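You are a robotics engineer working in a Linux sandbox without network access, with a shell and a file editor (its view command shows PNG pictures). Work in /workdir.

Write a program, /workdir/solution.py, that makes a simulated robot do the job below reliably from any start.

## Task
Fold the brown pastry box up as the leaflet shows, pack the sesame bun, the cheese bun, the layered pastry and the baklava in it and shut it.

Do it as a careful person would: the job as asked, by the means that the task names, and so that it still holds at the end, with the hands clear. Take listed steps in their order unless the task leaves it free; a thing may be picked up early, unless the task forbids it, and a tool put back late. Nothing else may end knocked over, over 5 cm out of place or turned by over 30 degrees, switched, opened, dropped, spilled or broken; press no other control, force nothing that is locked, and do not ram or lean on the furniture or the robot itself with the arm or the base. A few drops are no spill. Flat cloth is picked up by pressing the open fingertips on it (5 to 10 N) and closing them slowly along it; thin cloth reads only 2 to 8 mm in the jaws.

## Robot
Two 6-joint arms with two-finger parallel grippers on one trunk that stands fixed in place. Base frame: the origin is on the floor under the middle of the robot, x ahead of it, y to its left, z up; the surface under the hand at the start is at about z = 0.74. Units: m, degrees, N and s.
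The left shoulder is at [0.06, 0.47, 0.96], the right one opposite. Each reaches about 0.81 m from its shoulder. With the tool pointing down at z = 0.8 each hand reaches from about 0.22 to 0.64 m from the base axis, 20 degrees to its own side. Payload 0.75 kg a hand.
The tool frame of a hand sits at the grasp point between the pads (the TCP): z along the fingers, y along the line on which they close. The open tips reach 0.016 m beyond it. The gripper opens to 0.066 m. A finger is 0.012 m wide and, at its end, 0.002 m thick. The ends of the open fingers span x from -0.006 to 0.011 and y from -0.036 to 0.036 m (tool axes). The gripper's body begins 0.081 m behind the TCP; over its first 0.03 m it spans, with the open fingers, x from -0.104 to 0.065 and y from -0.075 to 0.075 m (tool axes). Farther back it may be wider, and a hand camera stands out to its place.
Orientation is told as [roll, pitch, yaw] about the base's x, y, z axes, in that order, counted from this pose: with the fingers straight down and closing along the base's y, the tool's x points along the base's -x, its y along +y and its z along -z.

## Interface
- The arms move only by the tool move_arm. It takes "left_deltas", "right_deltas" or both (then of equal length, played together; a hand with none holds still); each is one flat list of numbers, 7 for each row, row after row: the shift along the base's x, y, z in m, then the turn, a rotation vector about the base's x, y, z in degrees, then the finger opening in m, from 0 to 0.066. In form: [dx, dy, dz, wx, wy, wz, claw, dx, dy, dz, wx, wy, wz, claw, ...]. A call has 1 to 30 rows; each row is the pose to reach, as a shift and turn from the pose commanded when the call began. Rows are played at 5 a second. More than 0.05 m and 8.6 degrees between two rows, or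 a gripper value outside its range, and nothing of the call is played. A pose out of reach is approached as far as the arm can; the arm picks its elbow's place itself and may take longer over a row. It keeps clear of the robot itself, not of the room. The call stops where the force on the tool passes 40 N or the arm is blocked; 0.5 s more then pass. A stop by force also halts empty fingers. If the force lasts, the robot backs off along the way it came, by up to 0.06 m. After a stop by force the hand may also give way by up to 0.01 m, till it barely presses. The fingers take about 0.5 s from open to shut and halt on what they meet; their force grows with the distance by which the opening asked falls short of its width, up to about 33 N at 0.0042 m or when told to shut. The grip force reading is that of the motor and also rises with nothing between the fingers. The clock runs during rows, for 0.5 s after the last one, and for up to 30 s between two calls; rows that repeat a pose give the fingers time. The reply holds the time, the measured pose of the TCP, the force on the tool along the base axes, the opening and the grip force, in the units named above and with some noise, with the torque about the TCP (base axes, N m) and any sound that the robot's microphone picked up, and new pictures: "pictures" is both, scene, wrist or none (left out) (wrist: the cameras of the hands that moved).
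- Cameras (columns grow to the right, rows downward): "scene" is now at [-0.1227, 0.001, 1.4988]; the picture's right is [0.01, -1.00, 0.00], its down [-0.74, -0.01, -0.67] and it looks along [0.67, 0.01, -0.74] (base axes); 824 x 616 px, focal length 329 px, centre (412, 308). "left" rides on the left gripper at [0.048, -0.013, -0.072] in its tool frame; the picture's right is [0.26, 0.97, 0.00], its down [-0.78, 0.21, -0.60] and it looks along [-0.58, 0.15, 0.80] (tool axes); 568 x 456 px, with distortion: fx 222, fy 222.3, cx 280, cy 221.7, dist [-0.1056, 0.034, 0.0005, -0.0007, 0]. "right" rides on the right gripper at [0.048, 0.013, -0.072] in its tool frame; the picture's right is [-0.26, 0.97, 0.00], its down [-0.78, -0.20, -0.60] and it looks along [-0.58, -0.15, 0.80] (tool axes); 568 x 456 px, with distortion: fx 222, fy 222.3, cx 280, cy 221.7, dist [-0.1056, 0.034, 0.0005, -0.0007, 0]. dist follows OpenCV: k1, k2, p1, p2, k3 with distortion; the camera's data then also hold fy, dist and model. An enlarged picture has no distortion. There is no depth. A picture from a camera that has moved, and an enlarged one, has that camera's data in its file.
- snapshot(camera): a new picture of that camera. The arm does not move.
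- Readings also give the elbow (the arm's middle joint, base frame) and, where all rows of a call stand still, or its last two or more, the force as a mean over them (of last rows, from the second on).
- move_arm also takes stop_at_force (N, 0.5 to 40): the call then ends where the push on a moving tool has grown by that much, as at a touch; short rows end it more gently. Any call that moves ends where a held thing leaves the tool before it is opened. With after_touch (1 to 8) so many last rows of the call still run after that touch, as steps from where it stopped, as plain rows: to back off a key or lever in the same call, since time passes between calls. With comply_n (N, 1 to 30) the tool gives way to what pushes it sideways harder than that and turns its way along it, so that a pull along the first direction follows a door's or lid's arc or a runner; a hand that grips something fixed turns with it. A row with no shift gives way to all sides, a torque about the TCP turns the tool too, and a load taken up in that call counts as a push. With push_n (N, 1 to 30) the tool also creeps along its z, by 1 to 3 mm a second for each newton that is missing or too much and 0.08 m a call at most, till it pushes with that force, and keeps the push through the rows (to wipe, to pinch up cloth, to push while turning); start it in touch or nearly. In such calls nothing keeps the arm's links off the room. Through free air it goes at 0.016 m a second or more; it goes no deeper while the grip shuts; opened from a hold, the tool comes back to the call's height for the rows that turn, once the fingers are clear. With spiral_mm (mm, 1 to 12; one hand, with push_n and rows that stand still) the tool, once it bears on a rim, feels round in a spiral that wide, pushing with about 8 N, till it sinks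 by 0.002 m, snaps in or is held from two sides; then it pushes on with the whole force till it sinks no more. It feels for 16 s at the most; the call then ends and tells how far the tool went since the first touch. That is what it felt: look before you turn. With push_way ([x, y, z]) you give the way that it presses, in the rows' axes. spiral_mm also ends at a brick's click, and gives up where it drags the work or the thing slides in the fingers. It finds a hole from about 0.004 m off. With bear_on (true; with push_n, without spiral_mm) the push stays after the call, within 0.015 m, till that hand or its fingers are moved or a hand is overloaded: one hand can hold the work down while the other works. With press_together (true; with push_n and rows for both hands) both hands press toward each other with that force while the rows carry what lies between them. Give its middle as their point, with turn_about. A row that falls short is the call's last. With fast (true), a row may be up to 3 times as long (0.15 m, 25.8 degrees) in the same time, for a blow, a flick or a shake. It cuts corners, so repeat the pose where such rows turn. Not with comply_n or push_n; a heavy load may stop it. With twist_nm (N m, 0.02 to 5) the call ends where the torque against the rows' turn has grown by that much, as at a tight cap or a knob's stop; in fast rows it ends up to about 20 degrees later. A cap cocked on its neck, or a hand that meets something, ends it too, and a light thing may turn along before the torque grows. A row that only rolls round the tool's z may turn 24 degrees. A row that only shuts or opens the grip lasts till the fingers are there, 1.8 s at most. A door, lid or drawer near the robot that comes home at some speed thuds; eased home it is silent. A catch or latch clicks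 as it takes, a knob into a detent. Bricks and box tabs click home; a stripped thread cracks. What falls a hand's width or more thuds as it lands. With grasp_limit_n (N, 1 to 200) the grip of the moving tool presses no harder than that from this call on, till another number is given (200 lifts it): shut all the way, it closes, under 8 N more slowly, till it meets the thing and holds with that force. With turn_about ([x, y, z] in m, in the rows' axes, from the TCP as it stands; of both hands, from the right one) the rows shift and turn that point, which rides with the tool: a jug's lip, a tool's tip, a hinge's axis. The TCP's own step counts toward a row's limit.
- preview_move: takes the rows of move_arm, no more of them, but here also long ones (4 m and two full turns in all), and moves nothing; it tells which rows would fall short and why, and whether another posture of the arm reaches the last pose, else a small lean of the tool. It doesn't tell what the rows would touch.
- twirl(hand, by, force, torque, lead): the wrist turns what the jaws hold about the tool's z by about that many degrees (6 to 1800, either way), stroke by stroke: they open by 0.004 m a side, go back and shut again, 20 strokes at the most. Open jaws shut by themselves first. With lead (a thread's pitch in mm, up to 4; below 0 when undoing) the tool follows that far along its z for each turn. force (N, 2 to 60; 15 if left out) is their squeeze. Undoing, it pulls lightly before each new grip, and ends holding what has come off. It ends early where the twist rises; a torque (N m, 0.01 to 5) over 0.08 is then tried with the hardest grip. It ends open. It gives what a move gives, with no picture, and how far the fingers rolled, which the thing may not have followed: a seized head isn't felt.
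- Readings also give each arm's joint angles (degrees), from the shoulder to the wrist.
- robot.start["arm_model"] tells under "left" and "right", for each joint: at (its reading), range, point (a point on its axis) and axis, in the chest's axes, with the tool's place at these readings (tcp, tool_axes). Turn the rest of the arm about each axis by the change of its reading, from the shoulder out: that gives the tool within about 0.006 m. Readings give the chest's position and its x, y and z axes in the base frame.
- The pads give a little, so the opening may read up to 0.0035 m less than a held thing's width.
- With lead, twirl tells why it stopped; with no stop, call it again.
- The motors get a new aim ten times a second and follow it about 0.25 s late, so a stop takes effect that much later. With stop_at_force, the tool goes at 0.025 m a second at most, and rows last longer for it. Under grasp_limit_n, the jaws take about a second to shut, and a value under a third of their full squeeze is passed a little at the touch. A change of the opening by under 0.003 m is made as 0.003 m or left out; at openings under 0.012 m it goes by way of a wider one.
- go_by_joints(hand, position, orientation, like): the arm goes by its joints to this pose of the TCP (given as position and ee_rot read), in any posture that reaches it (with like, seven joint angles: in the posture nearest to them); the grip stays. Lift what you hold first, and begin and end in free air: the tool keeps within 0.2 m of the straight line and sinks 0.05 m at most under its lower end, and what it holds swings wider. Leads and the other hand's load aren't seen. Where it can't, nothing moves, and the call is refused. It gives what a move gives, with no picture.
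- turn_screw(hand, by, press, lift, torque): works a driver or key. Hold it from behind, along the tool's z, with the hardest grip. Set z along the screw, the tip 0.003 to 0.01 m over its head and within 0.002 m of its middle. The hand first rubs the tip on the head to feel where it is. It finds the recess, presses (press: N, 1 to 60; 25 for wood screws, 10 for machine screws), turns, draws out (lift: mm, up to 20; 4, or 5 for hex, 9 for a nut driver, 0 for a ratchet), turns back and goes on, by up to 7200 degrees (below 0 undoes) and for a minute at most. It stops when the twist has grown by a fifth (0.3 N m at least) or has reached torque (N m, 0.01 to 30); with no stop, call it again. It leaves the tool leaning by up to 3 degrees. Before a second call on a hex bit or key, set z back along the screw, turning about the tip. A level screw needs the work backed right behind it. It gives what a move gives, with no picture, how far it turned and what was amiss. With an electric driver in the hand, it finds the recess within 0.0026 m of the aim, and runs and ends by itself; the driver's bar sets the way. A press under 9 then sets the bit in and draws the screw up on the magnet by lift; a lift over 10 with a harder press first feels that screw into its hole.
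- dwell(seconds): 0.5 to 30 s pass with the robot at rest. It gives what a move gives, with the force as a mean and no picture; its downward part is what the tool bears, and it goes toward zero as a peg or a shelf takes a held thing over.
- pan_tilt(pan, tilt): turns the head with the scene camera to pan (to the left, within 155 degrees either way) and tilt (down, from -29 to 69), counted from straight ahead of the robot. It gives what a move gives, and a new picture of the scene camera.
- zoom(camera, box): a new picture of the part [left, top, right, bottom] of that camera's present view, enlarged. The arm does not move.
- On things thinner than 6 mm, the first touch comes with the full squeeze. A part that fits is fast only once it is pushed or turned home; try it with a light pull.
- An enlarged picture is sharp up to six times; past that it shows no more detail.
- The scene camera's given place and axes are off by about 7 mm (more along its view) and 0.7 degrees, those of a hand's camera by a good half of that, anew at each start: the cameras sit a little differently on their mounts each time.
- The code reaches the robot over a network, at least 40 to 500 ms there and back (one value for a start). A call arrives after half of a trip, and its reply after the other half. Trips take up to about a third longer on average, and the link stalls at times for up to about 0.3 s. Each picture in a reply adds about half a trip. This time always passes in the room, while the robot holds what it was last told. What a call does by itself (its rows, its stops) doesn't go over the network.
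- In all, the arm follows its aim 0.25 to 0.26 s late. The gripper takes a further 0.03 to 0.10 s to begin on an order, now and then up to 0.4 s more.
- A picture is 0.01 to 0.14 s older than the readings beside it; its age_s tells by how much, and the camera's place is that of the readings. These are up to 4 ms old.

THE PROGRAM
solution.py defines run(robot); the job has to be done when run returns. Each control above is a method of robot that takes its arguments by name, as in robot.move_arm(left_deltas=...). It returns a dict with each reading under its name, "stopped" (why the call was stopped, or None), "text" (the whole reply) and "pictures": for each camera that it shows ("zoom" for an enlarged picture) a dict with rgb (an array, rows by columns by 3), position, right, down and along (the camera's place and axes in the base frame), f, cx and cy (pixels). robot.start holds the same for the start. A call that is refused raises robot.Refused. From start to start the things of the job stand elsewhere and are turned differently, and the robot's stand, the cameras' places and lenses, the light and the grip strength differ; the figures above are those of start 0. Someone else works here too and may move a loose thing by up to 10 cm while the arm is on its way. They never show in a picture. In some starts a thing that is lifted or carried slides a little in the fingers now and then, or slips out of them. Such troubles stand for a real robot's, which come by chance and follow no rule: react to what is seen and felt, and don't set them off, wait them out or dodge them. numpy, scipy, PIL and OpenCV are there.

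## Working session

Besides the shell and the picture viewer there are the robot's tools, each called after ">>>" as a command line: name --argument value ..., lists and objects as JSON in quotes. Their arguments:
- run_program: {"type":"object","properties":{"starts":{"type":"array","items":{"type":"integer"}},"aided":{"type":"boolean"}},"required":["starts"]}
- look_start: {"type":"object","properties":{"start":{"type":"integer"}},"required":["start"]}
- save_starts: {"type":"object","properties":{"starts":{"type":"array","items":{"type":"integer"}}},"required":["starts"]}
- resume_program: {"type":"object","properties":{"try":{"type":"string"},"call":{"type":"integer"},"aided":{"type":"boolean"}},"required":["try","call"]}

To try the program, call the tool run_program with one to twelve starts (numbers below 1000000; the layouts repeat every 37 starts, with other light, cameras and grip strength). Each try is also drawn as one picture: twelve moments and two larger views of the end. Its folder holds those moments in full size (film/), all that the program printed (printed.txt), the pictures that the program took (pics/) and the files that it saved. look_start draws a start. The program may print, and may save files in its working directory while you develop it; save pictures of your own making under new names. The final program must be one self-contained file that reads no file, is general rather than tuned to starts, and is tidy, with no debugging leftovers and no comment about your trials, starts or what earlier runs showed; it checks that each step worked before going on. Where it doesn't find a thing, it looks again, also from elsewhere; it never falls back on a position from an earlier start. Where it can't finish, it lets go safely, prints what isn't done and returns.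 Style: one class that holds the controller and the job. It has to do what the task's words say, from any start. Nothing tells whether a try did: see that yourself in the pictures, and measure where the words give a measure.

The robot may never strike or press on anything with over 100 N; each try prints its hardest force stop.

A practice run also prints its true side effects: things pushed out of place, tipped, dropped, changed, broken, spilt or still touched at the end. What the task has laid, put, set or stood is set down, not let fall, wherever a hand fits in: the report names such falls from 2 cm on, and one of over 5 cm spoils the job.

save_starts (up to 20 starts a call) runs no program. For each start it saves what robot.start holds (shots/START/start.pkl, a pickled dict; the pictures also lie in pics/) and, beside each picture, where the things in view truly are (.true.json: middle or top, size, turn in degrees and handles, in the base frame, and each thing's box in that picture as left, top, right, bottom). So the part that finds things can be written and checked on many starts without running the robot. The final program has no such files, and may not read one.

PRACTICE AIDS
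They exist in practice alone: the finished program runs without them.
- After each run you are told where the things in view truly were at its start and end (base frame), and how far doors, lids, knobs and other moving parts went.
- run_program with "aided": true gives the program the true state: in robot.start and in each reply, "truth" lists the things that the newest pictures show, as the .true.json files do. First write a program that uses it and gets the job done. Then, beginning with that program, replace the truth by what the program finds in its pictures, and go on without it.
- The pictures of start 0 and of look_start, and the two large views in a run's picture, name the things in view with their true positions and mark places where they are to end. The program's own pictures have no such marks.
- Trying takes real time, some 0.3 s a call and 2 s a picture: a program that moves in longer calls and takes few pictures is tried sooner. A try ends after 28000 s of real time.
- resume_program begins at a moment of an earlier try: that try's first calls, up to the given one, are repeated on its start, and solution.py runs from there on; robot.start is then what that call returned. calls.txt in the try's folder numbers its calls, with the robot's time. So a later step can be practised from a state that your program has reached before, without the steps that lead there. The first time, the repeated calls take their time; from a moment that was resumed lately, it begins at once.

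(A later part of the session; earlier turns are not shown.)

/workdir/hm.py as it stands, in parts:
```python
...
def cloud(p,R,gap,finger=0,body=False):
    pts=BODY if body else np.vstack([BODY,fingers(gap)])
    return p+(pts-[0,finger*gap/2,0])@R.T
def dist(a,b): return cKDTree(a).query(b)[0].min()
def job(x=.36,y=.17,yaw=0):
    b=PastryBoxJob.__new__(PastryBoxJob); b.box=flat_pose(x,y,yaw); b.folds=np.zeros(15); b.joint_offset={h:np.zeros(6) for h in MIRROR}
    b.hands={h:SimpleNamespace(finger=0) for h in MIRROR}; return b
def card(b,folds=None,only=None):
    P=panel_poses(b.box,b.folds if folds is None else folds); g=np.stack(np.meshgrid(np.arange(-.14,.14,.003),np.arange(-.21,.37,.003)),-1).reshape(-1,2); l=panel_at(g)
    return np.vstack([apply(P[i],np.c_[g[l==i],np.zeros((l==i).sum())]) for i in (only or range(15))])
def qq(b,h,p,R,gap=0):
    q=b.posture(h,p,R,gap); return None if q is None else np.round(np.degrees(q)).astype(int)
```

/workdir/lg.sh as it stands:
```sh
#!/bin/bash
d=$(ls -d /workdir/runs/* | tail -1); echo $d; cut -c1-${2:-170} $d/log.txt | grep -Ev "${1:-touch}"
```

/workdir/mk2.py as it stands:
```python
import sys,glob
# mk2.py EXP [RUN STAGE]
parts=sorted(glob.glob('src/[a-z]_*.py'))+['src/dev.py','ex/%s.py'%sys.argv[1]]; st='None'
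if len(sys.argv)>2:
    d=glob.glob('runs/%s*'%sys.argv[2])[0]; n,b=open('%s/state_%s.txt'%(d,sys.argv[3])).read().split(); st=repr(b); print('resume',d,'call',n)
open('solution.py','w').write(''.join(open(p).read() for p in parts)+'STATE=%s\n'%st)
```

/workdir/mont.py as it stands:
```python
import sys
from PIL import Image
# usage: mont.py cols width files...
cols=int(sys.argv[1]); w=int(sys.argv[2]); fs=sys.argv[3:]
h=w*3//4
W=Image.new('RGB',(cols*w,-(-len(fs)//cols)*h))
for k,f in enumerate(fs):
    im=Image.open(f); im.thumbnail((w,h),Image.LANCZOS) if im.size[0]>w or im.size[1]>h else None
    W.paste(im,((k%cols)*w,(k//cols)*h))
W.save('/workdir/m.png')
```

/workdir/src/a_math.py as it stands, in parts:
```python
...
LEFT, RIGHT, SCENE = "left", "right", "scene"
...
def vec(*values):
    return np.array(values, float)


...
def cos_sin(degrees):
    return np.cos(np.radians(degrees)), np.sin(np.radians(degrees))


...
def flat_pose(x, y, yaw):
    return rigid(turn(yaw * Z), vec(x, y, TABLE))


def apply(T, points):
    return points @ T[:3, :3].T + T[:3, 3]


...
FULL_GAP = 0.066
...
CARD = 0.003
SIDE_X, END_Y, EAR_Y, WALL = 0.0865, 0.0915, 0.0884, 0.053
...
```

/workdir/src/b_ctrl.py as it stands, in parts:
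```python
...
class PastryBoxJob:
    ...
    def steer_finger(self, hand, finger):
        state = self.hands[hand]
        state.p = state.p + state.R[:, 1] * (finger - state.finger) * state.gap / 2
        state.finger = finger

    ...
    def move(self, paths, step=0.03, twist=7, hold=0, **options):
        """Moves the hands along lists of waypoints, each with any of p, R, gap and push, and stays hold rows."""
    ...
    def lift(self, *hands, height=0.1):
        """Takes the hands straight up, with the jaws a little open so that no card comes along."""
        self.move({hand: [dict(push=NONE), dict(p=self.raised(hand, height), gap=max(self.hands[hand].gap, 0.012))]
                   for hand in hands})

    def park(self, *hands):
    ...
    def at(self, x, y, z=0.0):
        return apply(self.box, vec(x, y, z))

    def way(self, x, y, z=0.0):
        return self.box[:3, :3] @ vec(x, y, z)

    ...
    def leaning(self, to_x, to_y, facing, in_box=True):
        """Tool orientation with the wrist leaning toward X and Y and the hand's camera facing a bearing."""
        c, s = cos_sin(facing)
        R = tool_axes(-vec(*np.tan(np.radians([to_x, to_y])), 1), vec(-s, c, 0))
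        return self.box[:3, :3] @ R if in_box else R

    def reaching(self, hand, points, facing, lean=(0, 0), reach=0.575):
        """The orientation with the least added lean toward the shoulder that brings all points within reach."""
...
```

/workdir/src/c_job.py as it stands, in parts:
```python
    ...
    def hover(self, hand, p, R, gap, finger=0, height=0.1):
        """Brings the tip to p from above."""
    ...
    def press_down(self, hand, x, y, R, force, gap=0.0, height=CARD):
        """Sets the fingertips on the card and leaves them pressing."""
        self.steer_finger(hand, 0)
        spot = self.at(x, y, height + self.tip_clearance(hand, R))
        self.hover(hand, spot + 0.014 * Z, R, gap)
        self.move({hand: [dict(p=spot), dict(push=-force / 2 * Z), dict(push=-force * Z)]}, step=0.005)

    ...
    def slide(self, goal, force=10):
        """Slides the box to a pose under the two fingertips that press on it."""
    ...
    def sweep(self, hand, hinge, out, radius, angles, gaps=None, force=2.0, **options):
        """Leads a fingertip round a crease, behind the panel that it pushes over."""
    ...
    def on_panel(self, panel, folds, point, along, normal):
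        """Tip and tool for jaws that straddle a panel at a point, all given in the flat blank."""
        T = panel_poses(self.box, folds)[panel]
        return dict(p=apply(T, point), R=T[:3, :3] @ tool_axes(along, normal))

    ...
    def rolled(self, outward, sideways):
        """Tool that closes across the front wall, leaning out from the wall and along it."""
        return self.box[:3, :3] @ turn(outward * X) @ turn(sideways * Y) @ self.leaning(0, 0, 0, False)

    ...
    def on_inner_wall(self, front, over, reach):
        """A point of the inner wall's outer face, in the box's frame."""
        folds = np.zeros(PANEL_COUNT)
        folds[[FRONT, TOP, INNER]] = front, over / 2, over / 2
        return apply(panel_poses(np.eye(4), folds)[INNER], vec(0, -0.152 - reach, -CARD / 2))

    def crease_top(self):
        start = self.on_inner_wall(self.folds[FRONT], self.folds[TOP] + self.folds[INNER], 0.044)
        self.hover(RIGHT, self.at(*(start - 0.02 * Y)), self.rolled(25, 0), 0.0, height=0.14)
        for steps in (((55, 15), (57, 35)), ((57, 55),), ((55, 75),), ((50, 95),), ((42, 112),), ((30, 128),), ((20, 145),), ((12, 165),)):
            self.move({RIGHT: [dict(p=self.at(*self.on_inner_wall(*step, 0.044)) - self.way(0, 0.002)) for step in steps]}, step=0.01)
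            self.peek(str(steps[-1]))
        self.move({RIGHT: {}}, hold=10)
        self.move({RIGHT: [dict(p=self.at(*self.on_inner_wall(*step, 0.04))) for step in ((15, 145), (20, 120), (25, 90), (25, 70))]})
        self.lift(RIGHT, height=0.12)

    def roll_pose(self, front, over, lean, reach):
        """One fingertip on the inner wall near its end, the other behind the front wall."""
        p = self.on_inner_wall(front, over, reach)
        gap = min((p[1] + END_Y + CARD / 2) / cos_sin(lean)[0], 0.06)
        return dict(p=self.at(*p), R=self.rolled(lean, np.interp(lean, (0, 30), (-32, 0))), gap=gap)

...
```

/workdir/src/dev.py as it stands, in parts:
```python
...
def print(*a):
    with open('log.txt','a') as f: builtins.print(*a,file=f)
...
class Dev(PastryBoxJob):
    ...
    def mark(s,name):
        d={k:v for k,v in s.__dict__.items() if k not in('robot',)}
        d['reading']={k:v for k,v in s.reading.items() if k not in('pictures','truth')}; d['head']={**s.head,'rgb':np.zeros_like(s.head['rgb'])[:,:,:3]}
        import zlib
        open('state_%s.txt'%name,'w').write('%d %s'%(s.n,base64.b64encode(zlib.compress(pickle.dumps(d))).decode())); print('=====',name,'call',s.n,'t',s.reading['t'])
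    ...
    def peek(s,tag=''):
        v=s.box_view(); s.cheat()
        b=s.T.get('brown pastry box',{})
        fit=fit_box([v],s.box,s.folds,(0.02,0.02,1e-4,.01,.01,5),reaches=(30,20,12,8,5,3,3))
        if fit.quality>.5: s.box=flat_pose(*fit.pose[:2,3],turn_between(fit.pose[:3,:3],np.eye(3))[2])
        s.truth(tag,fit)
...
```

```bash
cd /workdir && python3 - <<'E'
s=open('src/c_job.py').read()
a=s.index("    def crease_top(self):"); b=s.index("    def roll_pose(")
s=s[:a]+'''    def fork_on_inner_wall(self, front, over):
        folds = np.zeros(PANEL_COUNT)
        folds[[FRONT, TOP, INNER]] = front, over / 2, over / 2
        return self.on_panel(INNER, folds, vec(0, -0.183, 0), Y, Z)

    def crease_top(self):
        front, over = self.folds[FRONT], self.folds[TOP] + self.folds[INNER]
        spot, grip = self.fork_on_inner_wall(front, over)["p"], self.fork_on_inner_wall(front, 80 - front)
        self.hover(LEFT, spot + 0.04 * Z, grip["R"], 0.05, height=0.13)
        self.move({LEFT: [dict(p=spot), dict(p=grip["p"], gap=0.0)]}, step=0.015, hold=4, grasp_limit_n=20)
        self.peek('gripped')
        for steps in (((30, 60), (12, 90)), ((4, 110),), ((3, 130),), ((3, 145),)):
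            self.move({LEFT: [self.fork_on_inner_wall(*step) for step in steps]}, step=0.015, hold=1)
            self.peek(str(steps[-1]))
        self.move({LEFT: {}}, hold=14, pictures="wrist")
        self.peek('held')
        self.move({LEFT: [self.fork_on_inner_wall(*step) for step in ((5, 120), (15, 95), (25, 80))]})
        self.peek('back')
        self.move({LEFT: dict(gap=0.025)}, hold=2)
        self.lift(LEFT, height=0.11)

'''+s[b:]
open('src/c_job.py','w').write(s)
E
cat > ex/c8.py <<'E'
def experiment(b):
    b.slide(flat_pose(.36,.185,0),12); b.park(RIGHT); b.peek('slid')
    b.crease_top(); b.peek('creased')
    b.press_down(LEFT,0,0.035,b.leaning(0,22,90),16,0.04); b.peek()
    b.slide(flat_pose(.35,.14,0),12); b.peek('slid'); b.mark('creased')
E
cat > t9.py <<'E'
from hm import *
b=job(.36,.185); b.folds[[7,8]]=75; b.folds[11:]=87
for st in ((50,30),(30,60),(12,90),(4,110),(3,130),(3,145),(3,150)):
    g=b.fork_on_inner_wall(*st); c=cloud(g['p'],g['R'],.003)
    print(st,qq(b,LEFT,g['p'],g['R']),'%.3f %.3f'%(dist(card(b,only=[0,7,8,11,12,13,14]),c),c[:,2].min()-.74))
E
python3 t9.py; python3 mk2.py c8 037 roll
```

```text
(50, 30) [56 47 60 -6 81 58] 0.058 0.079
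(30, 60) [55 43 71  0 67 55] 0.055 0.065
(12, 90) [52 38 84 10 49 46] 0.041 0.048
(4, 110) [48 35 95 29 35 26] 0.027 0.039
(3, 130) [ 41  35 108  81  31 -29] 0.022 0.032
(3, 145) [ 36  40 113 107  46 -59] 0.012 0.016
(3, 150) [ 35  43 113 111  52 -65] 0.002 0.003
resume runs/037_start7 call 152
```

>>> resume_program --try "runs/037_start7" --call 152 --aided true

```text
start 7: the program ran to its end; ended at 421 s after 29 calls; force stops 0; side effects: pastry box is still touched; picture: runs/039_start7/film.png
truly, at the start (base frame, m): brown pastry box middle [0.502, 0.209, 0.741], turned 5.0 degrees; sesame bun middle [0.556, -0.139, 0.759], turned 137.0 degrees; brown pastry box inside top [0.502, 0.211, 0.743], turned 5.0 degrees; cheese bun middle [0.425, -0.159, 0.759], turned 137.0 degrees; layered pastry middle [0.496, -0.083, 0.757], turned 137.0 degrees; baklava middle [0.484, -0.215, 0.756], turned 137.0 degrees; brown pastry box left front ear middle [0.401, 0.082, 0.741], turned to -0.0 degrees (shut 90.0, open 0.0); brown pastry box left side middle [0.39, 0.199, 0.741], turned to 0.0 degrees (shut 90.0, open 0.0); brown pastry box front wall middle [0.514, 0.092, 0.741], turned to -0.0 degrees (shut 90.0, open 0.0); brown pastry box wall top middle [0.517, 0.062, 0.741], turned to -0.0 degrees (shut 90.0, open 0.0); brown pastry box inner wall middle [0.519, 0.033, 0.741], turned to -0.0 degrees (shut 90.0, open 0.0); brown pastry box left back ear middle [0.379, 0.316, 0.741], turned to 0.0 degrees (shut 90.0, open 0.0); pastry pan middle [0.49, -0.149, 0.744], turned 137.0 degrees; brown pastry box back wall middle [0.491, 0.327, 0.741], turned to -0.0 degrees (shut 90.0, open 0.0); brown pastry box right front ear middle [0.626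, 0.103, 0.741], turned to -0.0 degrees (shut 90.0, open 0.0); brown pastry box right side middle [0.615, 0.22, 0.741], turned to 0.0 degrees (shut 90.0, open 0.0)
truly, at the end (base frame, m): brown pastry box middle [0.351, 0.142, 0.741], turned -2.0 degrees; sesame bun middle [0.556, -0.139, 0.759], turned 137.0 degrees; brown pastry box inside top [0.351, 0.144, 0.743], turned -2.0 degrees; cheese bun middle [0.425, -0.159, 0.759], turned 137.0 degrees; layered pastry middle [0.496, -0.083, 0.757], turned 137.0 degrees; baklava middle [0.484, -0.215, 0.756], turned 137.0 degrees; brown pastry box back wall middle [0.354, 0.26, 0.742], turned to 0.0 degrees (shut 90.0, open 0.0); brown pastry box left back ear middle [0.286, 0.24, 0.775], turned to 74.4 degrees (shut 90.0, open 0.0); brown pastry box right back ear middle [0.419, 0.231, 0.775], turned to 84.8 degrees (shut 90.0, open 0.0); brown pastry box left side middle [0.257, 0.144, 0.767], turned to 72.9 degrees (shut 90.0, open 0.0); brown pastry box right side middle [0.445, 0.139, 0.767], turned to 73.3 degrees (shut 90.0, open 0.0); brown pastry box left front ear middle [0.282, 0.054, 0.775], turned to 87.3 degrees (shut 90.0, open 0.0); brown pastry box right front ear middle [0.415, 0.05, 0.775], turned to 86.4 degrees (shut 90.0, open 0.0); brown pastry box front wall middle [0.348, 0.027, 0.754], turned to 28.0 degrees (shut 90.0, open 0.0); brown pastry box inner wall middle [0.347, 0.005, 0.796], turned to 70.2 degrees (shut 90.0, open 0.0); brown pastry box wall top middle [0.347, 0.001, 0.768], turned to 7.6 degrees (shut 90.0, open 0.0)
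truly, parts that move: brown pastry box left front ear turns from 90 (shut) to 0 (open) degrees: -0 at the start, -0 to 87.8 on the way, 87.3 at the end; brown pastry box left side turns from 90 (shut) to 0 (open) degrees: 0 at the start, 0 to 72.9 on the way, 72.9 at the end; brown pastry box front wall turns from 90 (shut) to 0 (open) degrees: -0 at the start, -0 to 54.1 on the way, 28 at the end; brown pastry box wall top turns from 90 (shut) to 0 (open) degrees: -0 at the start, -0 to 20 on the way, 7.6 at the end; brown pastry box inner wall turns from 90 (shut) to 0 (open) degrees: -0 at the start, -0 to 122.3 on the way, 70.2 at the end; brown pastry box left back ear turns from 90 (shut) to 0 (open) degrees: 0 at the start, 0 to 86.8 on the way, 74.4 at the end; brown pastry box back wall turns from 90 (shut) to 0 (open) degrees: -0 at the start, -0.1 to -0 on the way, 0 at the end; brown pastry box right front ear turns from 90 (shut) to 0 (open) degrees: -0 at the start, -0 to 86.9 on the way, 86.4 at the end
```

```bash
cd /workdir && ./lg.sh '^shot|hover|press_down|drag' 190 | sed 's/est-true.* q / q /'; ls runs/039_start7/pics; cd runs/039_start7/pics; python3 /workdir/mont.py 3 520 $(ls *zoom.png | sed -n '2p;4p;6p;7p;8p;9p'); mv m.png /workdir/m.png 2>/dev/null; true
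```

```text
/workdir/runs/039_start7
[153] slide:781 l B [-0.4 84.1  6.5] err [-0.1 -0.2  1.6] F [ 2.4 -2.6  1.3] g 40.5 q [ 31  26 124  42  28  80]
  > slid [155] true [0.355, 0.176, 0.741] 0.0 tilt 0  q 0.84 fw=49 top=6 in=4 S+=73 S-=73 E+f=87 E+b=85 E-f=88 E-b=74
[159] crease_top:897 l B [   0.4 -134.1   77.1] err [ 0.4  1.1 -1.5] F [ 4.7 -7.4 -2. ] g 11.3 q [ 59  49  57 -10  84  61]
  > gripped [160] true [0.355, 0.181, 0.742] 0.0 tilt 0  q 0.85 fw=53 top=9 in=8 S+=73 S-=73 E+f=87 E+b=85 E-f=88 E-b=74
[161] crease_top:900 l B [   0.6 -147.    55.2] err [ 0.6 -6.   6. ] F [ 2.3 -5.5  2.4] g 2.1 q [54 39 82  6 51 49]
  > (12, 90) [162] true [0.355, 0.176, 0.742] 0.0 tilt 0  q 0.90 fw=22 top=20 in=59 S+=73 S-=73 E+f=86 E+b=85 E-f=87 E-b=74
[163] crease_top:900 l B [   1.5 -138.5   42.9] err [ 1.5 -2.8  3. ] F [ 3.5 -3.1  1. ] g 2.1 q [50 36 93 24 37 30]
  > (4, 110) [164] true [0.357, 0.175, 0.742] 0.0 tilt 0  q 0.89 fw=12 top=18 in=83 S+=73 S-=73 E+f=86 E+b=85 E-f=87 E-b=74
[165] crease_top:900 l B [   0.6 -132.2   36.2] err [ 0.6 -6.1  2.3] F [ 0.2 -2.1  4. ] g 2.1 q [ 44  37 105  76  33 -25]
  > (3, 130) [166] true [0.36, 0.171, 0.742] -2.0 tilt 0  q 0.89 fw=11 top=18 in=105 S+=73 S-=73 E+f=86 E+b=85 E-f=87 E-b=74
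[167] crease_top:900 l B [   1.9 -124.8   29.4] err [ 1.9 -4.8  1.4] F [0.1 0.3 4.5] g 2.1 q [ 39  43 109 101  47 -54]
  > (3, 145) [168] true [0.361, 0.17, 0.742] -2.0 tilt 0  q 0.90 fw=11 top=17 in=122 S+=73 S-=73 E+f=86 E+b=85 E-f=87 E-b=74
[169] crease_top:902 l B [   0.8 -123.1   29.5] err [ 1.9 -4.   1.6] F [-0.6 -0.9  3.2] g 2.1 q [ 39  43 109 101  48 -54]
  > held [170] true [0.361, 0.17, 0.742] -2.0 tilt 0  q 0.90 fw=11 top=16 in=122 S+=73 S-=73 E+f=86 E+b=85 E-f=87 E-b=74
[171] crease_top:904 l B [   0.4 -137.    58.7] err [ 0.4 -2.3 -1.9] F [-2.8  4.4  0.7] g 2.1 q [53 38 83 10 50 44]
  > back [172] true [0.36, 0.17, 0.742] -1.0 tilt 0  q 0.88 fw=28 top=8 in=70 S+=73 S-=73 E+f=86 E+b=85 E-f=87 E-b=74
[173] crease_top:906 l B [   1.  -136.5   58.9] err [ 0.5 -1.8 -1.8] F [-2.7  3.5  0.6] g 25.1 q [53 38 83  9 50 44]
  > creased [175] true [0.36, 0.17, 0.741] -1.0 tilt 0  q 0.87 fw=28 top=8 in=70 S+=73 S-=73 E+f=86 E+b=85 E-f=87 E-b=74
  >  [179] true [0.36, 0.17, 0.741] -1.0 tilt 0  q 0.81 fw=28 top=8 in=70 S+=73 S-=73 E+f=86 E+b=85 E-f=87 E-b=74
[180] slide:781 l B [-9.2  6.6  5.7] err [5.1 2.9 0.9] F [-1.8  7.1 19.2] g 40.5 q [ 37  29 118  40  27  91]
  > slid [181] true [0.351, 0.142, 0.741] -2.0 tilt 0  q 0.85 fw=28 top=8 in=70 S+=73 S-=73 E+f=86 E+b=85 E-f=87 E-b=74
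===== creased call 181 t 420.3
195_zoom.json
195_zoom.png
198_zoom.json
198_zoom.png
203_zoom.json
203_zoom.png
205_zoom.json
205_zoom.png
208_zoom.json
208_zoom.png
210_zoom.json
210_zoom.png
212_zoom.json
212_zoom.png
213_left.json
213_left.png
214_zoom.json
214_zoom.png
216_zoom.json
216_zoom.png
219_zoom.json
219_zoom.png
224_zoom.json
224_zoom.png
226_zoom.json
226_zoom.png
```

View /workdir/m.png

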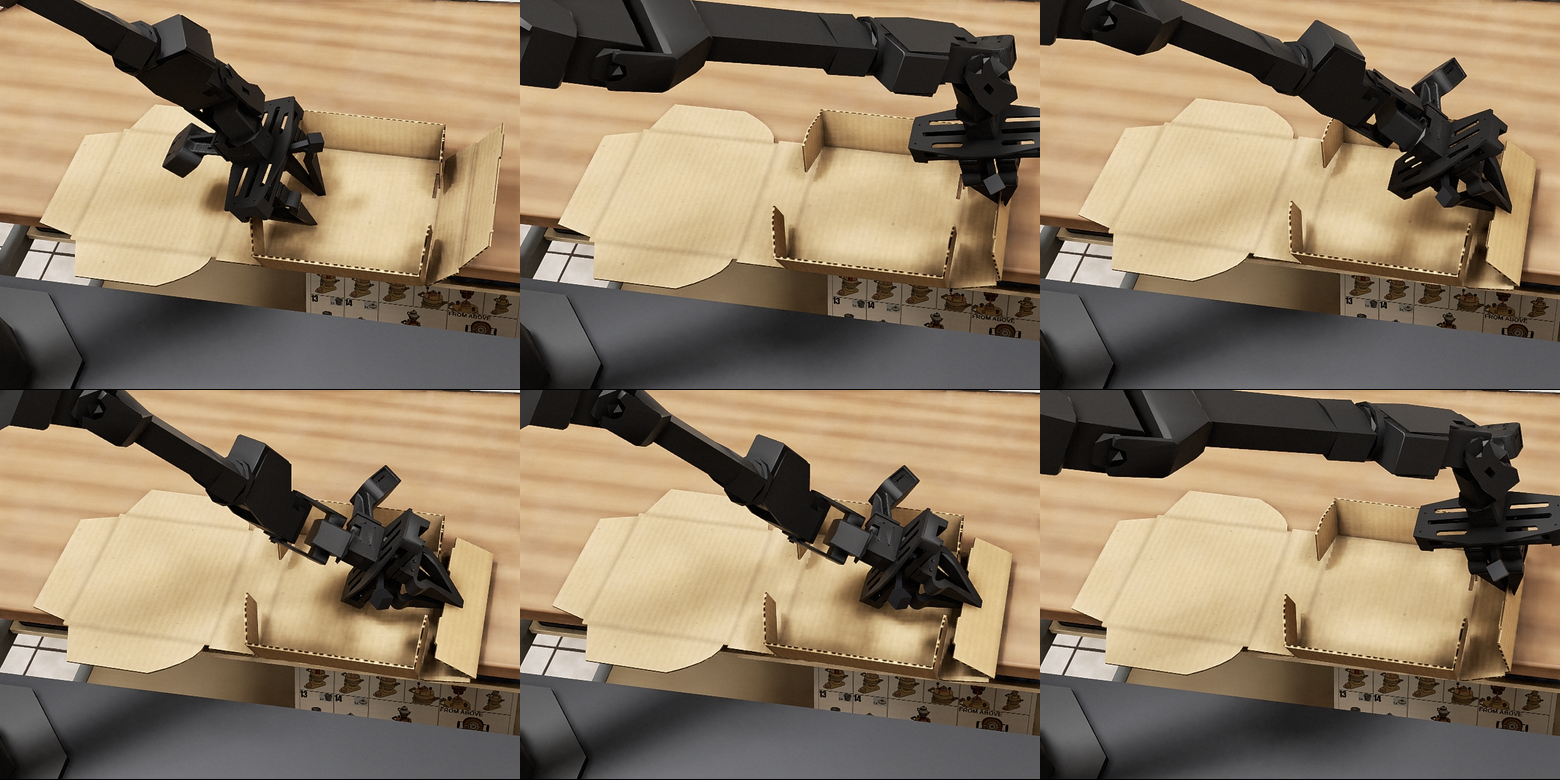

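```bash
cd /workdir && cat > t10.py <<'E'
import numpy as np
r=np.radians
def chain(A,B,C):
    d=lambda e: np.array([-np.cos(r(e)),np.sin(r(e))]); n=lambda e:-np.array([np.sin(r(e)),np.cos(r(e))])
    a=np.array([-91.5,1.5]); b=a+53*d(A); c=b+7.5*d(A+B); e=c+51.5*d(A+B+C)
    P=[a+d(A)*t+1.5*n(A) for t in np.linspace(0,53,54)]+[c+1.5*n(A+B)]+[c+d(A+B+C)*t+1.5*n(A+B+C) for t in np.linspace(0,51.5,52)]+[e-1.5*n(A+B+C)]
    return np.array(P),a+d(A)*0,d(A),n(A)
for B,C in ((8,70),(45,40),(8,60),(15,75)):
 for lean,rad in ((35,40),(35,48),(45,40),(45,46),(52,44)):
    out=[]
    for A in range(30,91,10):
        P,a,d,n=chain(A,B,C); cl=np.array([np.cos(r(lean)),np.sin(r(lean))]); up=np.array([-cl[1],cl[0]])
        tip=a+d*rad+1.5*n; u=(P-tip)@cl; v=(P-tip)@up
        tip=tip+cl*min(0,u[v>-.5].min()); t2=tip+66*cl; u=(P-t2)@cl; v=(P-t2)@up
        out.append(np.where(v>0,-u,np.hypot(u,v)).min())
    print(B,C,lean,rad,np.round(out,1))
E
python3 t10.py
```

```text
8 70 35 40 [22.5 17.9 14.4 10.4  6.7  4.5  5.5]
8 70 35 48 [22.5 17.9 14.4 11.1  8.8  7.9 13.3]
8 70 45 40 [17.9 14.4 10.4  6.7  4.5  5.5 15. ]
8 70 45 46 [17.9 14.4 10.9  8.3  7.1 11.3 20.9]
8 70 52 44 [15.6 11.9  8.6  6.5  7.2 16.  25.4]
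45 40 35 40 [16.7 11.9  8.7  6.1  3.7  4.  13.9]
45 40 35 48 [16.7 11.9  8.7  6.8  5.8 11.8 21.8]
45 40 45 40 [11.9  8.7  6.1  3.7  4.  13.9 23.3]
45 40 45 46 [11.9  8.7  6.7  5.3  9.8 19.8 29.3]
45 40 52 44 [ 9.5  7.2  5.1  5.5 14.8 24.6 33.1]
8 60 35 40 [28.3 22.5 17.5 12.   7.   3.6  1.7]
8 60 35 48 [28.3 22.5 17.5 12.7  9.   6.9  6.4]
8 60 45 40 [22.5 17.5 12.   7.   3.6  1.7  6.3]
8 60 45 46 [22.5 17.5 12.5  8.5  6.1  5.1 12. ]
8 60 52 44 [19.1 14.   9.1  6.   4.2  7.1 17.2]
15 75 35 40 [17.2 14.4 11.8  9.4  7.3  7.8 16.1]
15 75 35 48 [17.2 14.4 11.8 10.1  9.4 15.  24.1]
15 75 45 40 [14.4 11.8  9.4  7.3  7.8 16.1 24.9]
15 75 45 46 [14.4 11.8  9.9  8.9 13.1 22.1 30.9]
15 75 52 44 [12.4 10.5  8.6  9.4 17.3 26.4 34.3]
```

```bash
cd /workdir && python3 - <<'E'
s=open('src/c_job.py').read()
s=s.replace('''        folds[[FRONT, TOP, INNER]] = front, over / 2, over / 2
        return apply(panel_poses''','''        top = np.interp(over, (80, 180), (10, 70))
        folds[[FRONT, TOP, INNER]] = front, top, over - top
        return apply(panel_poses''')
a=s.index("    def roll_pose(")
s=s[:a]+'''    def roll_pose(self, over, lean, reach):
        """One fingertip on the inner wall near its end, the other behind the front wall."""
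        p = self.on_inner_wall(89, over, reach)
        gap = min((p[1] + END_Y + CARD / 2 + 0.001) / cos_sin(lean)[0], FULL_GAP)
        return dict(p=self.at(*p), R=self.rolled(lean, np.interp(lean, (0, 30), (-32, 0))), gap=gap)

    def roll_inner_wall(self):
        self.hover(RIGHT, self.at(0, -0.16, 0.035), self.rolled(38, 0), FULL_GAP, -1, height=0.12)
        self.move({RIGHT: [dict(p=self.at(0, -0.155, 0.012)), dict(p=self.at(0, -0.137, 0.014))]}, step=0.015)
        self.sweep(RIGHT, vec(0, -END_Y, 0), -Y, 0.045, np.linspace(30, 87, 8), force=0, hold=1)
        self.peek('up')
        self.steer_finger(RIGHT, 1)
        for step in ((78, 36, 0.045), (90, 28, 0.044), (105, 20, 0.042), (120, 12, 0.04), (135, 6, 0.038),
                     (150, 2, 0.036), (165, 0, 0.035), (180, 0, 0.035)):
            self.move({RIGHT: self.roll_pose(*step)}, step=0.01, twist=6, hold=1, grasp_limit_n=15, pictures="wrist")
            self.peek(str(step))
        self.move({RIGHT: dict(gap=0.006)}, hold=4)
        self.peek('squeezed')
        self.mark('squeezed')
        self.move({RIGHT: dict(gap=0.025, p=self.hands[RIGHT].p + self.way(0, 0.007))}, hold=2)
        self.peek('open')
        self.lift(RIGHT)
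'''
open('src/c_job.py','w').write(s)
E
cat > ex/c9.py <<'E'
def experiment(b):
    b.roll_inner_wall(); b.peek('done'); b.mark('back')
E
python3 mk2.py c9 039 creased
```

```text
resume runs/039_start7 call 181
```

>>> resume_program --try "runs/039_start7" --call 181 --aided true

```text
start 7: the program ran to its end; ended at 452 s after 27 calls; force stops 0; side effects: pastry box is still touched; picture: runs/040_start7/film.png
truly, at the start (base frame, m): brown pastry box middle [0.502, 0.209, 0.741], turned 5.0 degrees; sesame bun middle [0.556, -0.139, 0.759], turned 137.0 degrees; brown pastry box inside top [0.502, 0.211, 0.743], turned 5.0 degrees; cheese bun middle [0.425, -0.159, 0.759], turned 137.0 degrees; layered pastry middle [0.496, -0.083, 0.757], turned 137.0 degrees; baklava middle [0.484, -0.215, 0.756], turned 137.0 degrees; brown pastry box left front ear middle [0.401, 0.082, 0.741], turned to -0.0 degrees (shut 90.0, open 0.0); brown pastry box left side middle [0.39, 0.199, 0.741], turned to 0.0 degrees (shut 90.0, open 0.0); brown pastry box front wall middle [0.514, 0.092, 0.741], turned to -0.0 degrees (shut 90.0, open 0.0); brown pastry box wall top middle [0.517, 0.062, 0.741], turned to -0.0 degrees (shut 90.0, open 0.0); brown pastry box inner wall middle [0.519, 0.033, 0.741], turned to -0.0 degrees (shut 90.0, open 0.0); brown pastry box left back ear middle [0.379, 0.316, 0.741], turned to 0.0 degrees (shut 90.0, open 0.0); pastry pan middle [0.49, -0.149, 0.744], turned 137.0 degrees; brown pastry box back wall middle [0.491, 0.327, 0.741], turned to -0.0 degrees (shut 90.0, open 0.0); brown pastry box right front ear middle [0.626, 0.103, 0.741], turned to -0.0 degrees (shut 90.0, open 0.0); brown pastry box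 right side middle [0.615, 0.22, 0.741], turned to 0.0 degrees (shut 90.0, open 0.0)
truly, at the end (base frame, m): brown pastry box middle [0.352, 0.141, 0.741], turned -1.0 degrees; sesame bun middle [0.556, -0.139, 0.759], turned 137.0 degrees; brown pastry box inside top [0.352, 0.143, 0.743], turned -1.0 degrees; cheese bun middle [0.425, -0.159, 0.759], turned 137.0 degrees; layered pastry middle [0.496, -0.083, 0.757], turned 137.0 degrees; baklava middle [0.484, -0.215, 0.756], turned 137.0 degrees; brown pastry box inner wall middle [0.349, 0.032, 0.809], turned to 71.0 degrees (shut 90.0, open 0.0); brown pastry box back wall middle [0.355, 0.259, 0.742], turned to 0.0 degrees (shut 90.0, open 0.0); brown pastry box wall top middle [0.348, 0.016, 0.787], turned to 7.6 degrees (shut 90.0, open 0.0); brown pastry box left back ear middle [0.288, 0.239, 0.774], turned to 74.4 degrees (shut 90.0, open 0.0); brown pastry box right back ear middle [0.419, 0.23, 0.775], turned to 84.8 degrees (shut 90.0, open 0.0); brown pastry box front wall middle [0.349, 0.034, 0.763], turned to 53.1 degrees (shut 90.0, open 0.0); brown pastry box left side middle [0.258, 0.144, 0.767], turned to 75.0 degrees (shut 90.0, open 0.0); brown pastry box left front ear middle [0.284, 0.054, 0.775], turned to 87.9 degrees (shut 90.0, open 0.0); brown pastry box right side middle [0.445, 0.139, 0.767], turned to 75.4 degrees (shut 90.0, open 0.0); brown pastry box right front ear middle [0.414, 0.05, 0.775], turned to 87.0 degrees (shut 90.0, open 0.0)
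truly, parts that move: brown pastry box left front ear turns from 90 (shut) to 0 (open) degrees: -0 at the start, -0 to 108.8 on the way, 87.9 at the end; brown pastry box left side turns from 90 (shut) to 0 (open) degrees: 0 at the start, 0 to 81 on the way, 75 at the end; brown pastry box front wall turns from 90 (shut) to 0 (open) degrees: -0 at the start, -0 to 94.2 on the way, 53.1 at the end; brown pastry box wall top turns from 90 (shut) to 0 (open) degrees: -0 at the start, -0 to 20 on the way, 7.6 at the end; brown pastry box inner wall turns from 90 (shut) to 0 (open) degrees: -0 at the start, -0 to 122.3 on the way, 71 at the end; brown pastry box left back ear turns from 90 (shut) to 0 (open) degrees: 0 at the start, 0 to 86.8 on the way, 74.4 at the end; brown pastry box back wall turns from 90 (shut) to 0 (open) degrees: -0 at the start, -0.1 to -0 on the way, 0 at the end; brown pastry box right front ear turns from 90 (shut) to 0 (open) degrees: -0 at the start, -0 to 108.7 on the way, 87 at the end
```

```bash
cd /workdir && ./lg.sh '^shot|hover|press_down|drag' 190 | sed 's/est-true.* q / q /'
```

```text
/workdir/runs/040_start7
[184] roll_inner_wall:918 r B [  -0.2 -136.8   13.2] err [-0.2  0.2 -0.8] F [-3.1 -3.9  1.6] g 66.0 q [54 42 91 51 24  9]
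[185] sweep:821 r B [  2.1 -99.3  43.8] err [ 2.1 -4.  -2.6] F [-3.4 -8.   1.2] g 66.0 q [56 43 80 37 29 27]
  > up [186] true [0.351, 0.141, 0.741] -1.0 tilt 0  q 0.85 fw=84 top=7 in=69 S+=73 S-=73 E+f=89 E+b=85 E-f=90 E-b=74
[187] roll_inner_wall:924 r B [  2.8 -47.9  77.5] err [ 2.8 -0.1  4. ] F [-3.  -6.6  5. ] g 57.5 q [57 44 79 34 29 30]
  > (78, 36, 0.045) [188] true [0.351, 0.141, 0.741] -1.0 tilt 0  q 0.87 fw=89 top=6 in=68 S+=74 S-=73 E+f=96 E+b=85 E-f=97 E-b=74
[189] roll_inner_wall:924 r B [  3.4 -44.   72.2] err [3.4 2.5 8.2] F [-2.8 -7.1  5.4] g 54.5 q [59 46 73 15 35 49]
  > (90, 28, 0.044) [190] true [0.351, 0.141, 0.741] -1.0 tilt 0  q 0.87 fw=94 top=7 in=68 S+=75 S-=75 E+f=104 E+b=85 E-f=105 E-b=74
[191] roll_inner_wall:924 r B [  3.9 -44.5  69.3] err [ 3.9  3.8 16.7] F [ -6.  -14.5  13.4] g 48.8 q [64 47 69 -7 39 69]
  > (105, 20, 0.042) [192] true [0.351, 0.141, 0.741] -1.0 tilt 0  q 0.81 fw=94 top=10 in=70 S+=76 S-=76 E+f=106 E+b=85 E-f=107 E-b=74
[193] roll_inner_wall:924 r B [  3.3 -44.4  67.2] err [ 3.3  8.2 24.5] F [ -7.6 -17.9  18.7] g 46.0 q [ 68  49  63 -23  47  82]
  > (120, 12, 0.04) [194] true [0.351, 0.141, 0.741] -1.0 tilt 0  q 0.81 fw=94 top=8 in=76 S+=77 S-=77 E+f=107 E+b=85 E-f=107 E-b=74
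[195] roll_inner_wall:924 r B [  3.1 -44.6  65.4] err [ 3.1 14.4 30.7] F [ -7.4 -14.3  19. ] g 44.6 q [ 71  52  59 -33  54  89]
  > (135, 6, 0.038) [196] true [0.351, 0.141, 0.741] -1.0 tilt 0  q 0.88 fw=94 top=9 in=78 S+=78 S-=78 E+f=108 E+b=85 E-f=108 E-b=74
[197] roll_inner_wall:924 r B [  3.1 -45.   63.9] err [ 3.1 21.8 34.8] F [ -6.1 -11.   18.1] g 44.2 q [ 73  55  56 -38  58  91]
  > (150, 2, 0.036) [198] true [0.351, 0.141, 0.741] -1.0 tilt 0  q 0.90 fw=94 top=9 in=80 S+=78 S-=78 E+f=108 E+b=85 E-f=109 E-b=74
[199] roll_inner_wall:924 r B [  2.8 -45.7  63.5] err [ 2.8 29.1 38.5] F [-3.9 -7.6 19.3] g 43.7 q [ 74  55  55 -41  59  92]
  > (165, 0, 0.035) [200] true [0.351, 0.141, 0.741] -1.0 tilt 0  q 0.89 fw=94 top=9 in=82 S+=79 S-=79 E+f=108 E+b=85 E-f=109 E-b=74
[201] roll_inner_wall:924 r B [  2.7 -52.9  63.2] err [ 2.7 30.4 41. ] F [-1.6 -2.7 11.5] g 36.8 q [ 74  54  58 -42  58  93]
  > (180, 0, 0.035) [202] true [0.351, 0.141, 0.741] -1.0 tilt 0  q 0.90 fw=93 top=8 in=84 S+=80 S-=80 E+f=108 E+b=85 E-f=108 E-b=74
[203] roll_inner_wall:926 r B [  3.  -55.2  62.1] err [ 3.2 28.2 39.9] F [ -7.7 -16.9  24.1] g 34.5 q [ 74  55  57 -42  59  92]
  > squeezed [204] true [0.351, 0.141, 0.741] -1.0 tilt 0  q 0.90 fw=93 top=11 in=83 S+=80 S-=80 E+f=109 E+b=85 E-f=109 E-b=74
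===== squeezed call 204 t 447.7
[205] roll_inner_wall:929 r B [  2.6 -58.1  61.9] err [ 2.8 18.3 39.7] F [-1.2  0.7 14.3] g 32.0 q [ 74  54  58 -42  58  93]
  > open [206] true [0.352, 0.141, 0.741] -1.0 tilt 0  q 0.91 fw=93 top=9 in=87 S+=81 S-=81 E+f=108 E+b=85 E-f=108 E-b=74
  > done [208] true [0.352, 0.141, 0.741] -1.0 tilt 0  q 0.94 fw=53 top=8 in=71 S+=75 S-=75 E+f=87 E+b=85 E-f=88 E-b=74
===== back call 208 t 451.9
```

```bash
cd /workdir/runs/040_start7/pics; ls; python3 /workdir/mont.py 3 560 $(ls *zoom.png | sed -n '1p;3p;6p') $(ls *right.png | sed -n '1p;2p;5p'); mv m.png /workdir/m.png 2>/dev/null; true
```

```text
227_zoom.json
227_zoom.png
232_zoom.json
232_zoom.png
233_right.json
233_right.png
234_zoom.json
234_zoom.png
235_right.json
235_right.png
236_zoom.json
236_zoom.png
237_right.json
237_right.png
238_zoom.json
238_zoom.png
239_right.json
239_right.png
240_zoom.json
240_zoom.png
241_right.json
241_right.png
242_zoom.json
242_zoom.png
244_right.json
244_right.png
245_zoom.json
245_zoom.png
246_right.json
246_right.png
247_zoom.json
247_zoom.png
248_right.json
248_right.png
249_zoom.json
249_zoom.png
251_zoom.json
251_zoom.png
253_zoom.json
253_zoom.png
255_zoom.json
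255_zoom.png
```

View /workdir/m.png

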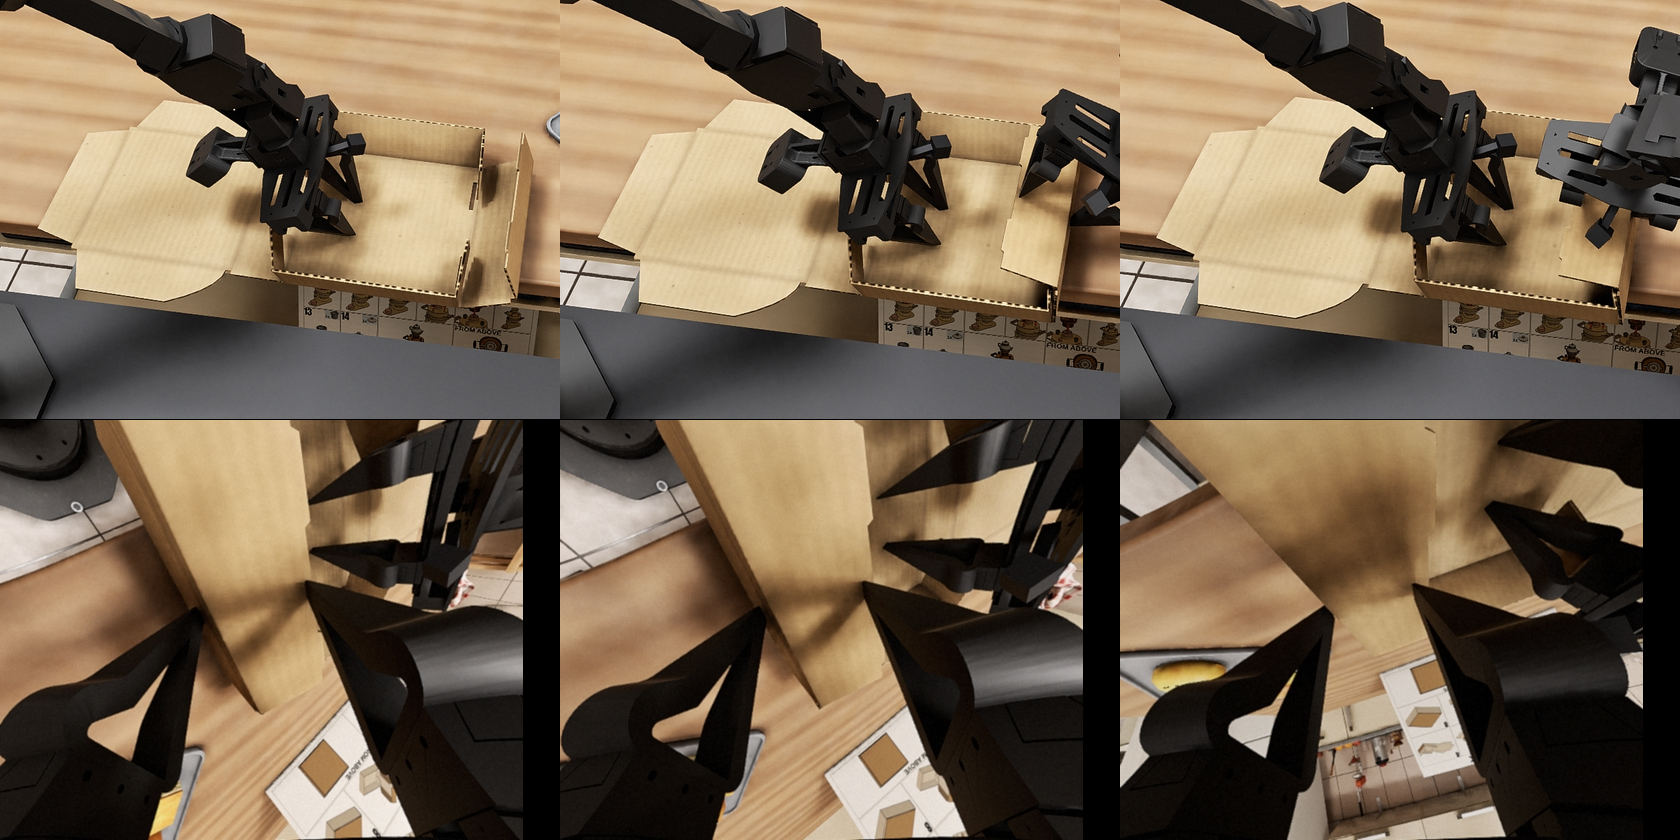

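```bash
cd /workdir; for r in 016 017 018 024 025 026; do echo == $r; grep -E "held|sweep|S[+-]=1|side" runs/${r}_*/log.txt 2>/dev/null | cut -c1-200 | sed 's/est-true.* q / q /' | head -14; done
```

```text
== 016
   box [0.355, 0.08, 0.741] -9.0 0 {'right side': 7.8}
   box [0.355, 0.08, 0.741] -9.0 0 {'right side': 7.8}
   box [0.355, 0.08, 0.741] -9.0 0 {'right side': 49.6}
   box [0.354, 0.081, 0.741] -8.0 0 {'right front ear': -26.9, 'right side': 79.9, 'right back ear': -26.7}
== 017
   box [0.356, 0.081, 0.741] -9.0 0 {'right side': 7.5}
   box [0.356, 0.081, 0.741] -9.0 0 {'right side': 7.5}
   box [0.355, 0.081, 0.741] -9.0 0 {'right side': 49.7}
   box [0.353, 0.082, 0.741] -8.0 0 {'right side': 72.5}
== 018
== 024
    b.raise_side(1,150); b.park(LEFT); b.peek('far')
  File "solution.py", line 782, in raise_side
== 025
  > look:raise_side [48] true [0.386, 0.194, 0.741] 3.0 tilt 0  q 0.90 S+=0/5
  > look:raise_side [56] true [0.382, 0.196, 0.741] 5.0 tilt 0  q 0.88 S+=4/7
[61] sweep:777 l B [55.3 10.8 30.9] err [6.1 0.8 6.1] F [4.6 0.7 2.5] g 30.1 q [ 35  37  89   1  60 129]
  > held [61] true [0.377, 0.197, 0.741] 7.0 tilt 0 est-true [ 9.5 -6.8] 4.9  S+=135/7 E+f=-2/0 E+b=-2/0
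[62] sweep:777 l B [99.4  9.  46.3] err [-0.4 -1.   0.7] F [-4.3  2.3  1.6] g 29.7 q [ 32  42  76   0  70 126]
    b.raise_side(-1,138); b.park(LEFT); b.peek('near')
  File "solution.py", line 782, in raise_side
== 026
[55] sweep:781 l B [-54.9   6.6  36.1] err [ 1.  -3.4  2.9] F [-3.8  1.7  3.2] g 30.6 q [ 46  25 110 -13  39 145]
  > held [55] true [0.409, 0.187, 0.741] 1.0 tilt 0 est-true [ 0.9 -2.2] 1.5  S-=132/0
[56] sweep:781 l B [-99.1   7.8  49.2] err [ 0.8 -2.2  3.7] F [ 2.5 -2.8 -2.3] g 30.4 q [ 51  20 117 -14  39 151]
  > look:raise_side [81] true [0.361, 0.173, 0.741] 1.0 tilt 0  q 0.93 S+=8/7 S-=74/74
[86] sweep:781 l B [57.7  0.6 36.5] err [1.9 0.6 3.4] F [ 6.  -0.9 -0.2] g 30.6 q [ 39  37  87   1  62 129]
  > held [86] true [0.361, 0.174, 0.741] 1.0 tilt 0 est-true [ 4.2 -2.5] 0.6  S+=133/7 S-=74/74
[87] sweep:781 l B [98.3 -1.3 45.5] err [-1.6 -1.3 -0. ] F [-4.   3.7  1.1] g 30.1 q [ 37  43  76   1  69 127]
  > held [100] true [0.361, 0.175, 0.742] 1.0 tilt 0 est-true [ 2.7 -1.8] 0.1  S+=79/75 S-=74/74 E+b=149/0
```

```bash
cd /workdir && cat > ex/c10.py <<'E'
def experiment(b):
    b.peek()
    b.press_down(RIGHT,-0.0,-0.04,b.reaching(RIGHT,[b.at(0.0,-0.04)],0,(0,-30)),16)
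    for e in (1,-1):
        hinge,out=vec(e*SIDE_X,0.01,0),e*X
        R=b.leaning(e*8,0,90); finger=int(np.sign(R[:,1]@b.way(*out)))
        b.hover(LEFT,b.at(e*0.115,0.01,0.042),R,0.05,finger)
        b.sweep(LEFT,hinge,out,0.044,np.linspace(70,136,8),((70,110),(0.05,0.02)),hold=1); b.peek('136')
        for a,f in (((145,5),(152,8),(158,12),(163,16),(165,20)) if e>0 else ((150,10),(163,16))):
            b.sweep(LEFT,hinge,out,0.044,[a],force=f,hold=3); b.peek(str((a,f)))
        b.move({LEFT:{}},hold=10,pictures='wrist'); b.peek('held')
        b.sweep(LEFT,hinge,out,0.046,(150,135,120,105,90,80),force=0)
        b.lift(LEFT); b.peek('side')
    b.park(LEFT,RIGHT); b.peek(); b.mark('ears')
E
python3 mk2.py c10 026 ears
```

```text
resume runs/026_start7 call 91
```

>>> resume_program --try "runs/026_start7" --call 91 --aided true

```text
start 7: the program ran to its end; ended at 288 s after 39 calls; force stops 0; side effects: none; picture: runs/041_start7/film.png
truly, at the start (base frame, m): brown pastry box middle [0.502, 0.209, 0.741], turned 5.0 degrees; sesame bun middle [0.556, -0.139, 0.759], turned 137.0 degrees; brown pastry box inside top [0.502, 0.211, 0.743], turned 5.0 degrees; cheese bun middle [0.425, -0.159, 0.759], turned 137.0 degrees; layered pastry middle [0.496, -0.083, 0.757], turned 137.0 degrees; baklava middle [0.484, -0.215, 0.756], turned 137.0 degrees; brown pastry box left front ear middle [0.401, 0.082, 0.741], turned to -0.0 degrees (shut 90.0, open 0.0); brown pastry box left side middle [0.39, 0.199, 0.741], turned to 0.0 degrees (shut 90.0, open 0.0); brown pastry box front wall middle [0.514, 0.092, 0.741], turned to -0.0 degrees (shut 90.0, open 0.0); brown pastry box wall top middle [0.517, 0.062, 0.741], turned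 to -0.0 degrees (shut 90.0, open 0.0); brown pastry box inner wall middle [0.519, 0.033, 0.741], turned to -0.0 degrees (shut 90.0, open 0.0); brown pastry box left back ear middle [0.379, 0.316, 0.741], turned to 0.0 degrees (shut 90.0, open 0.0); pastry pan middle [0.49, -0.149, 0.744], turned 137.0 degrees; brown pastry box back wall middle [0.491, 0.327, 0.741], turned to -0.0 degrees (shut 90.0, open 0.0); brown pastry box right front ear middle [0.626, 0.103, 0.741], turned to -0.0 degrees (shut 90.0, open 0.0); brown pastry box right side middle [0.615, 0.22, 0.741], turned to 0.0 degrees (shut 90.0, open 0.0)
truly, at the end (base frame, m): brown pastry box middle [0.361, 0.172, 0.741], turned 1.0 degrees; sesame bun middle [0.556, -0.139, 0.759], turned 137.0 degrees; brown pastry box inside top [0.361, 0.174, 0.743], turned 1.0 degrees; cheese bun middle [0.425, -0.159, 0.759], turned 137.0 degrees; layered pastry middle [0.496, -0.083, 0.757], turned 137.0 degrees; baklava middle [0.484, -0.215, 0.756], turned 137.0 degrees; brown pastry box lid middle [0.357, 0.403, 0.742], turned to -0.0 degrees (shut 90.0, open 0.0); brown pastry box lid flap middle [0.356, 0.511, 0.742], turned to 0.0 degrees (shut 90.0, open 0.0); brown pastry box left lid wing middle [0.255, 0.405, 0.742], turned to 0.1 degrees (shut 90.0, open 0.0); brown pastry box left back ear middle [0.255, 0.28, 0.769], turned to -42.8 degrees (shut 90.0, open 0.0); brown pastry box right lid wing middle [0.46, 0.408, 0.742], turned to 0.0 degrees (shut 90.0, open 0.0); brown pastry box back wall middle [0.359, 0.29, 0.742], turned to 0.0 degrees (shut 90.0, open 0.0); brown pastry box right back ear middle [0.463, 0.283, 0.77], turned to -44.3 degrees (shut 90.0, open 0.0); brown pastry box left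 side middle [0.276, 0.171, 0.768], turned to 94.0 degrees (shut 90.0, open 0.0); brown pastry box right side middle [0.445, 0.173, 0.768], turned to 96.1 degrees (shut 90.0, open 0.0); pastry pan middle [0.49, -0.149, 0.744], turned 137.0 degrees
truly, parts that move: brown pastry box left front ear turns from 90 (shut) to 0 (open) degrees: -0 at the start, -78.7 to -0 on the way, -42.8 at the end; brown pastry box left side turns from 90 (shut) to 0 (open) degrees: 0 at the start, 0 to 161.1 on the way, 94 at the end; brown pastry box front wall turns from 90 (shut) to 0 (open) degrees: -0 at the start, -0 to 0.1 on the way, 0.1 at the end; brown pastry box wall top turns from 90 (shut) to 0 (open) degrees: -0 at the start, -0 to -0 on the way, -0 at the end; brown pastry box inner wall turns from 90 (shut) to 0 (open) degrees: -0 at the start, -0 to -0 on the way, 0 at the end; brown pastry box left back ear turns from 90 (shut) to 0 (open) degrees: 0 at the start, -78.7 to 0 on the way, -42.8 at the end; brown pastry box back wall turns from 90 (shut) to 0 (open) degrees: -0 at the start, -0 to -0 on the way, 0 at the end; brown pastry box right front ear turns from 90 (shut) to 0 (open) degrees: -0 at the start, -78.9 to -0 on the way, -44.3 at the end
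```

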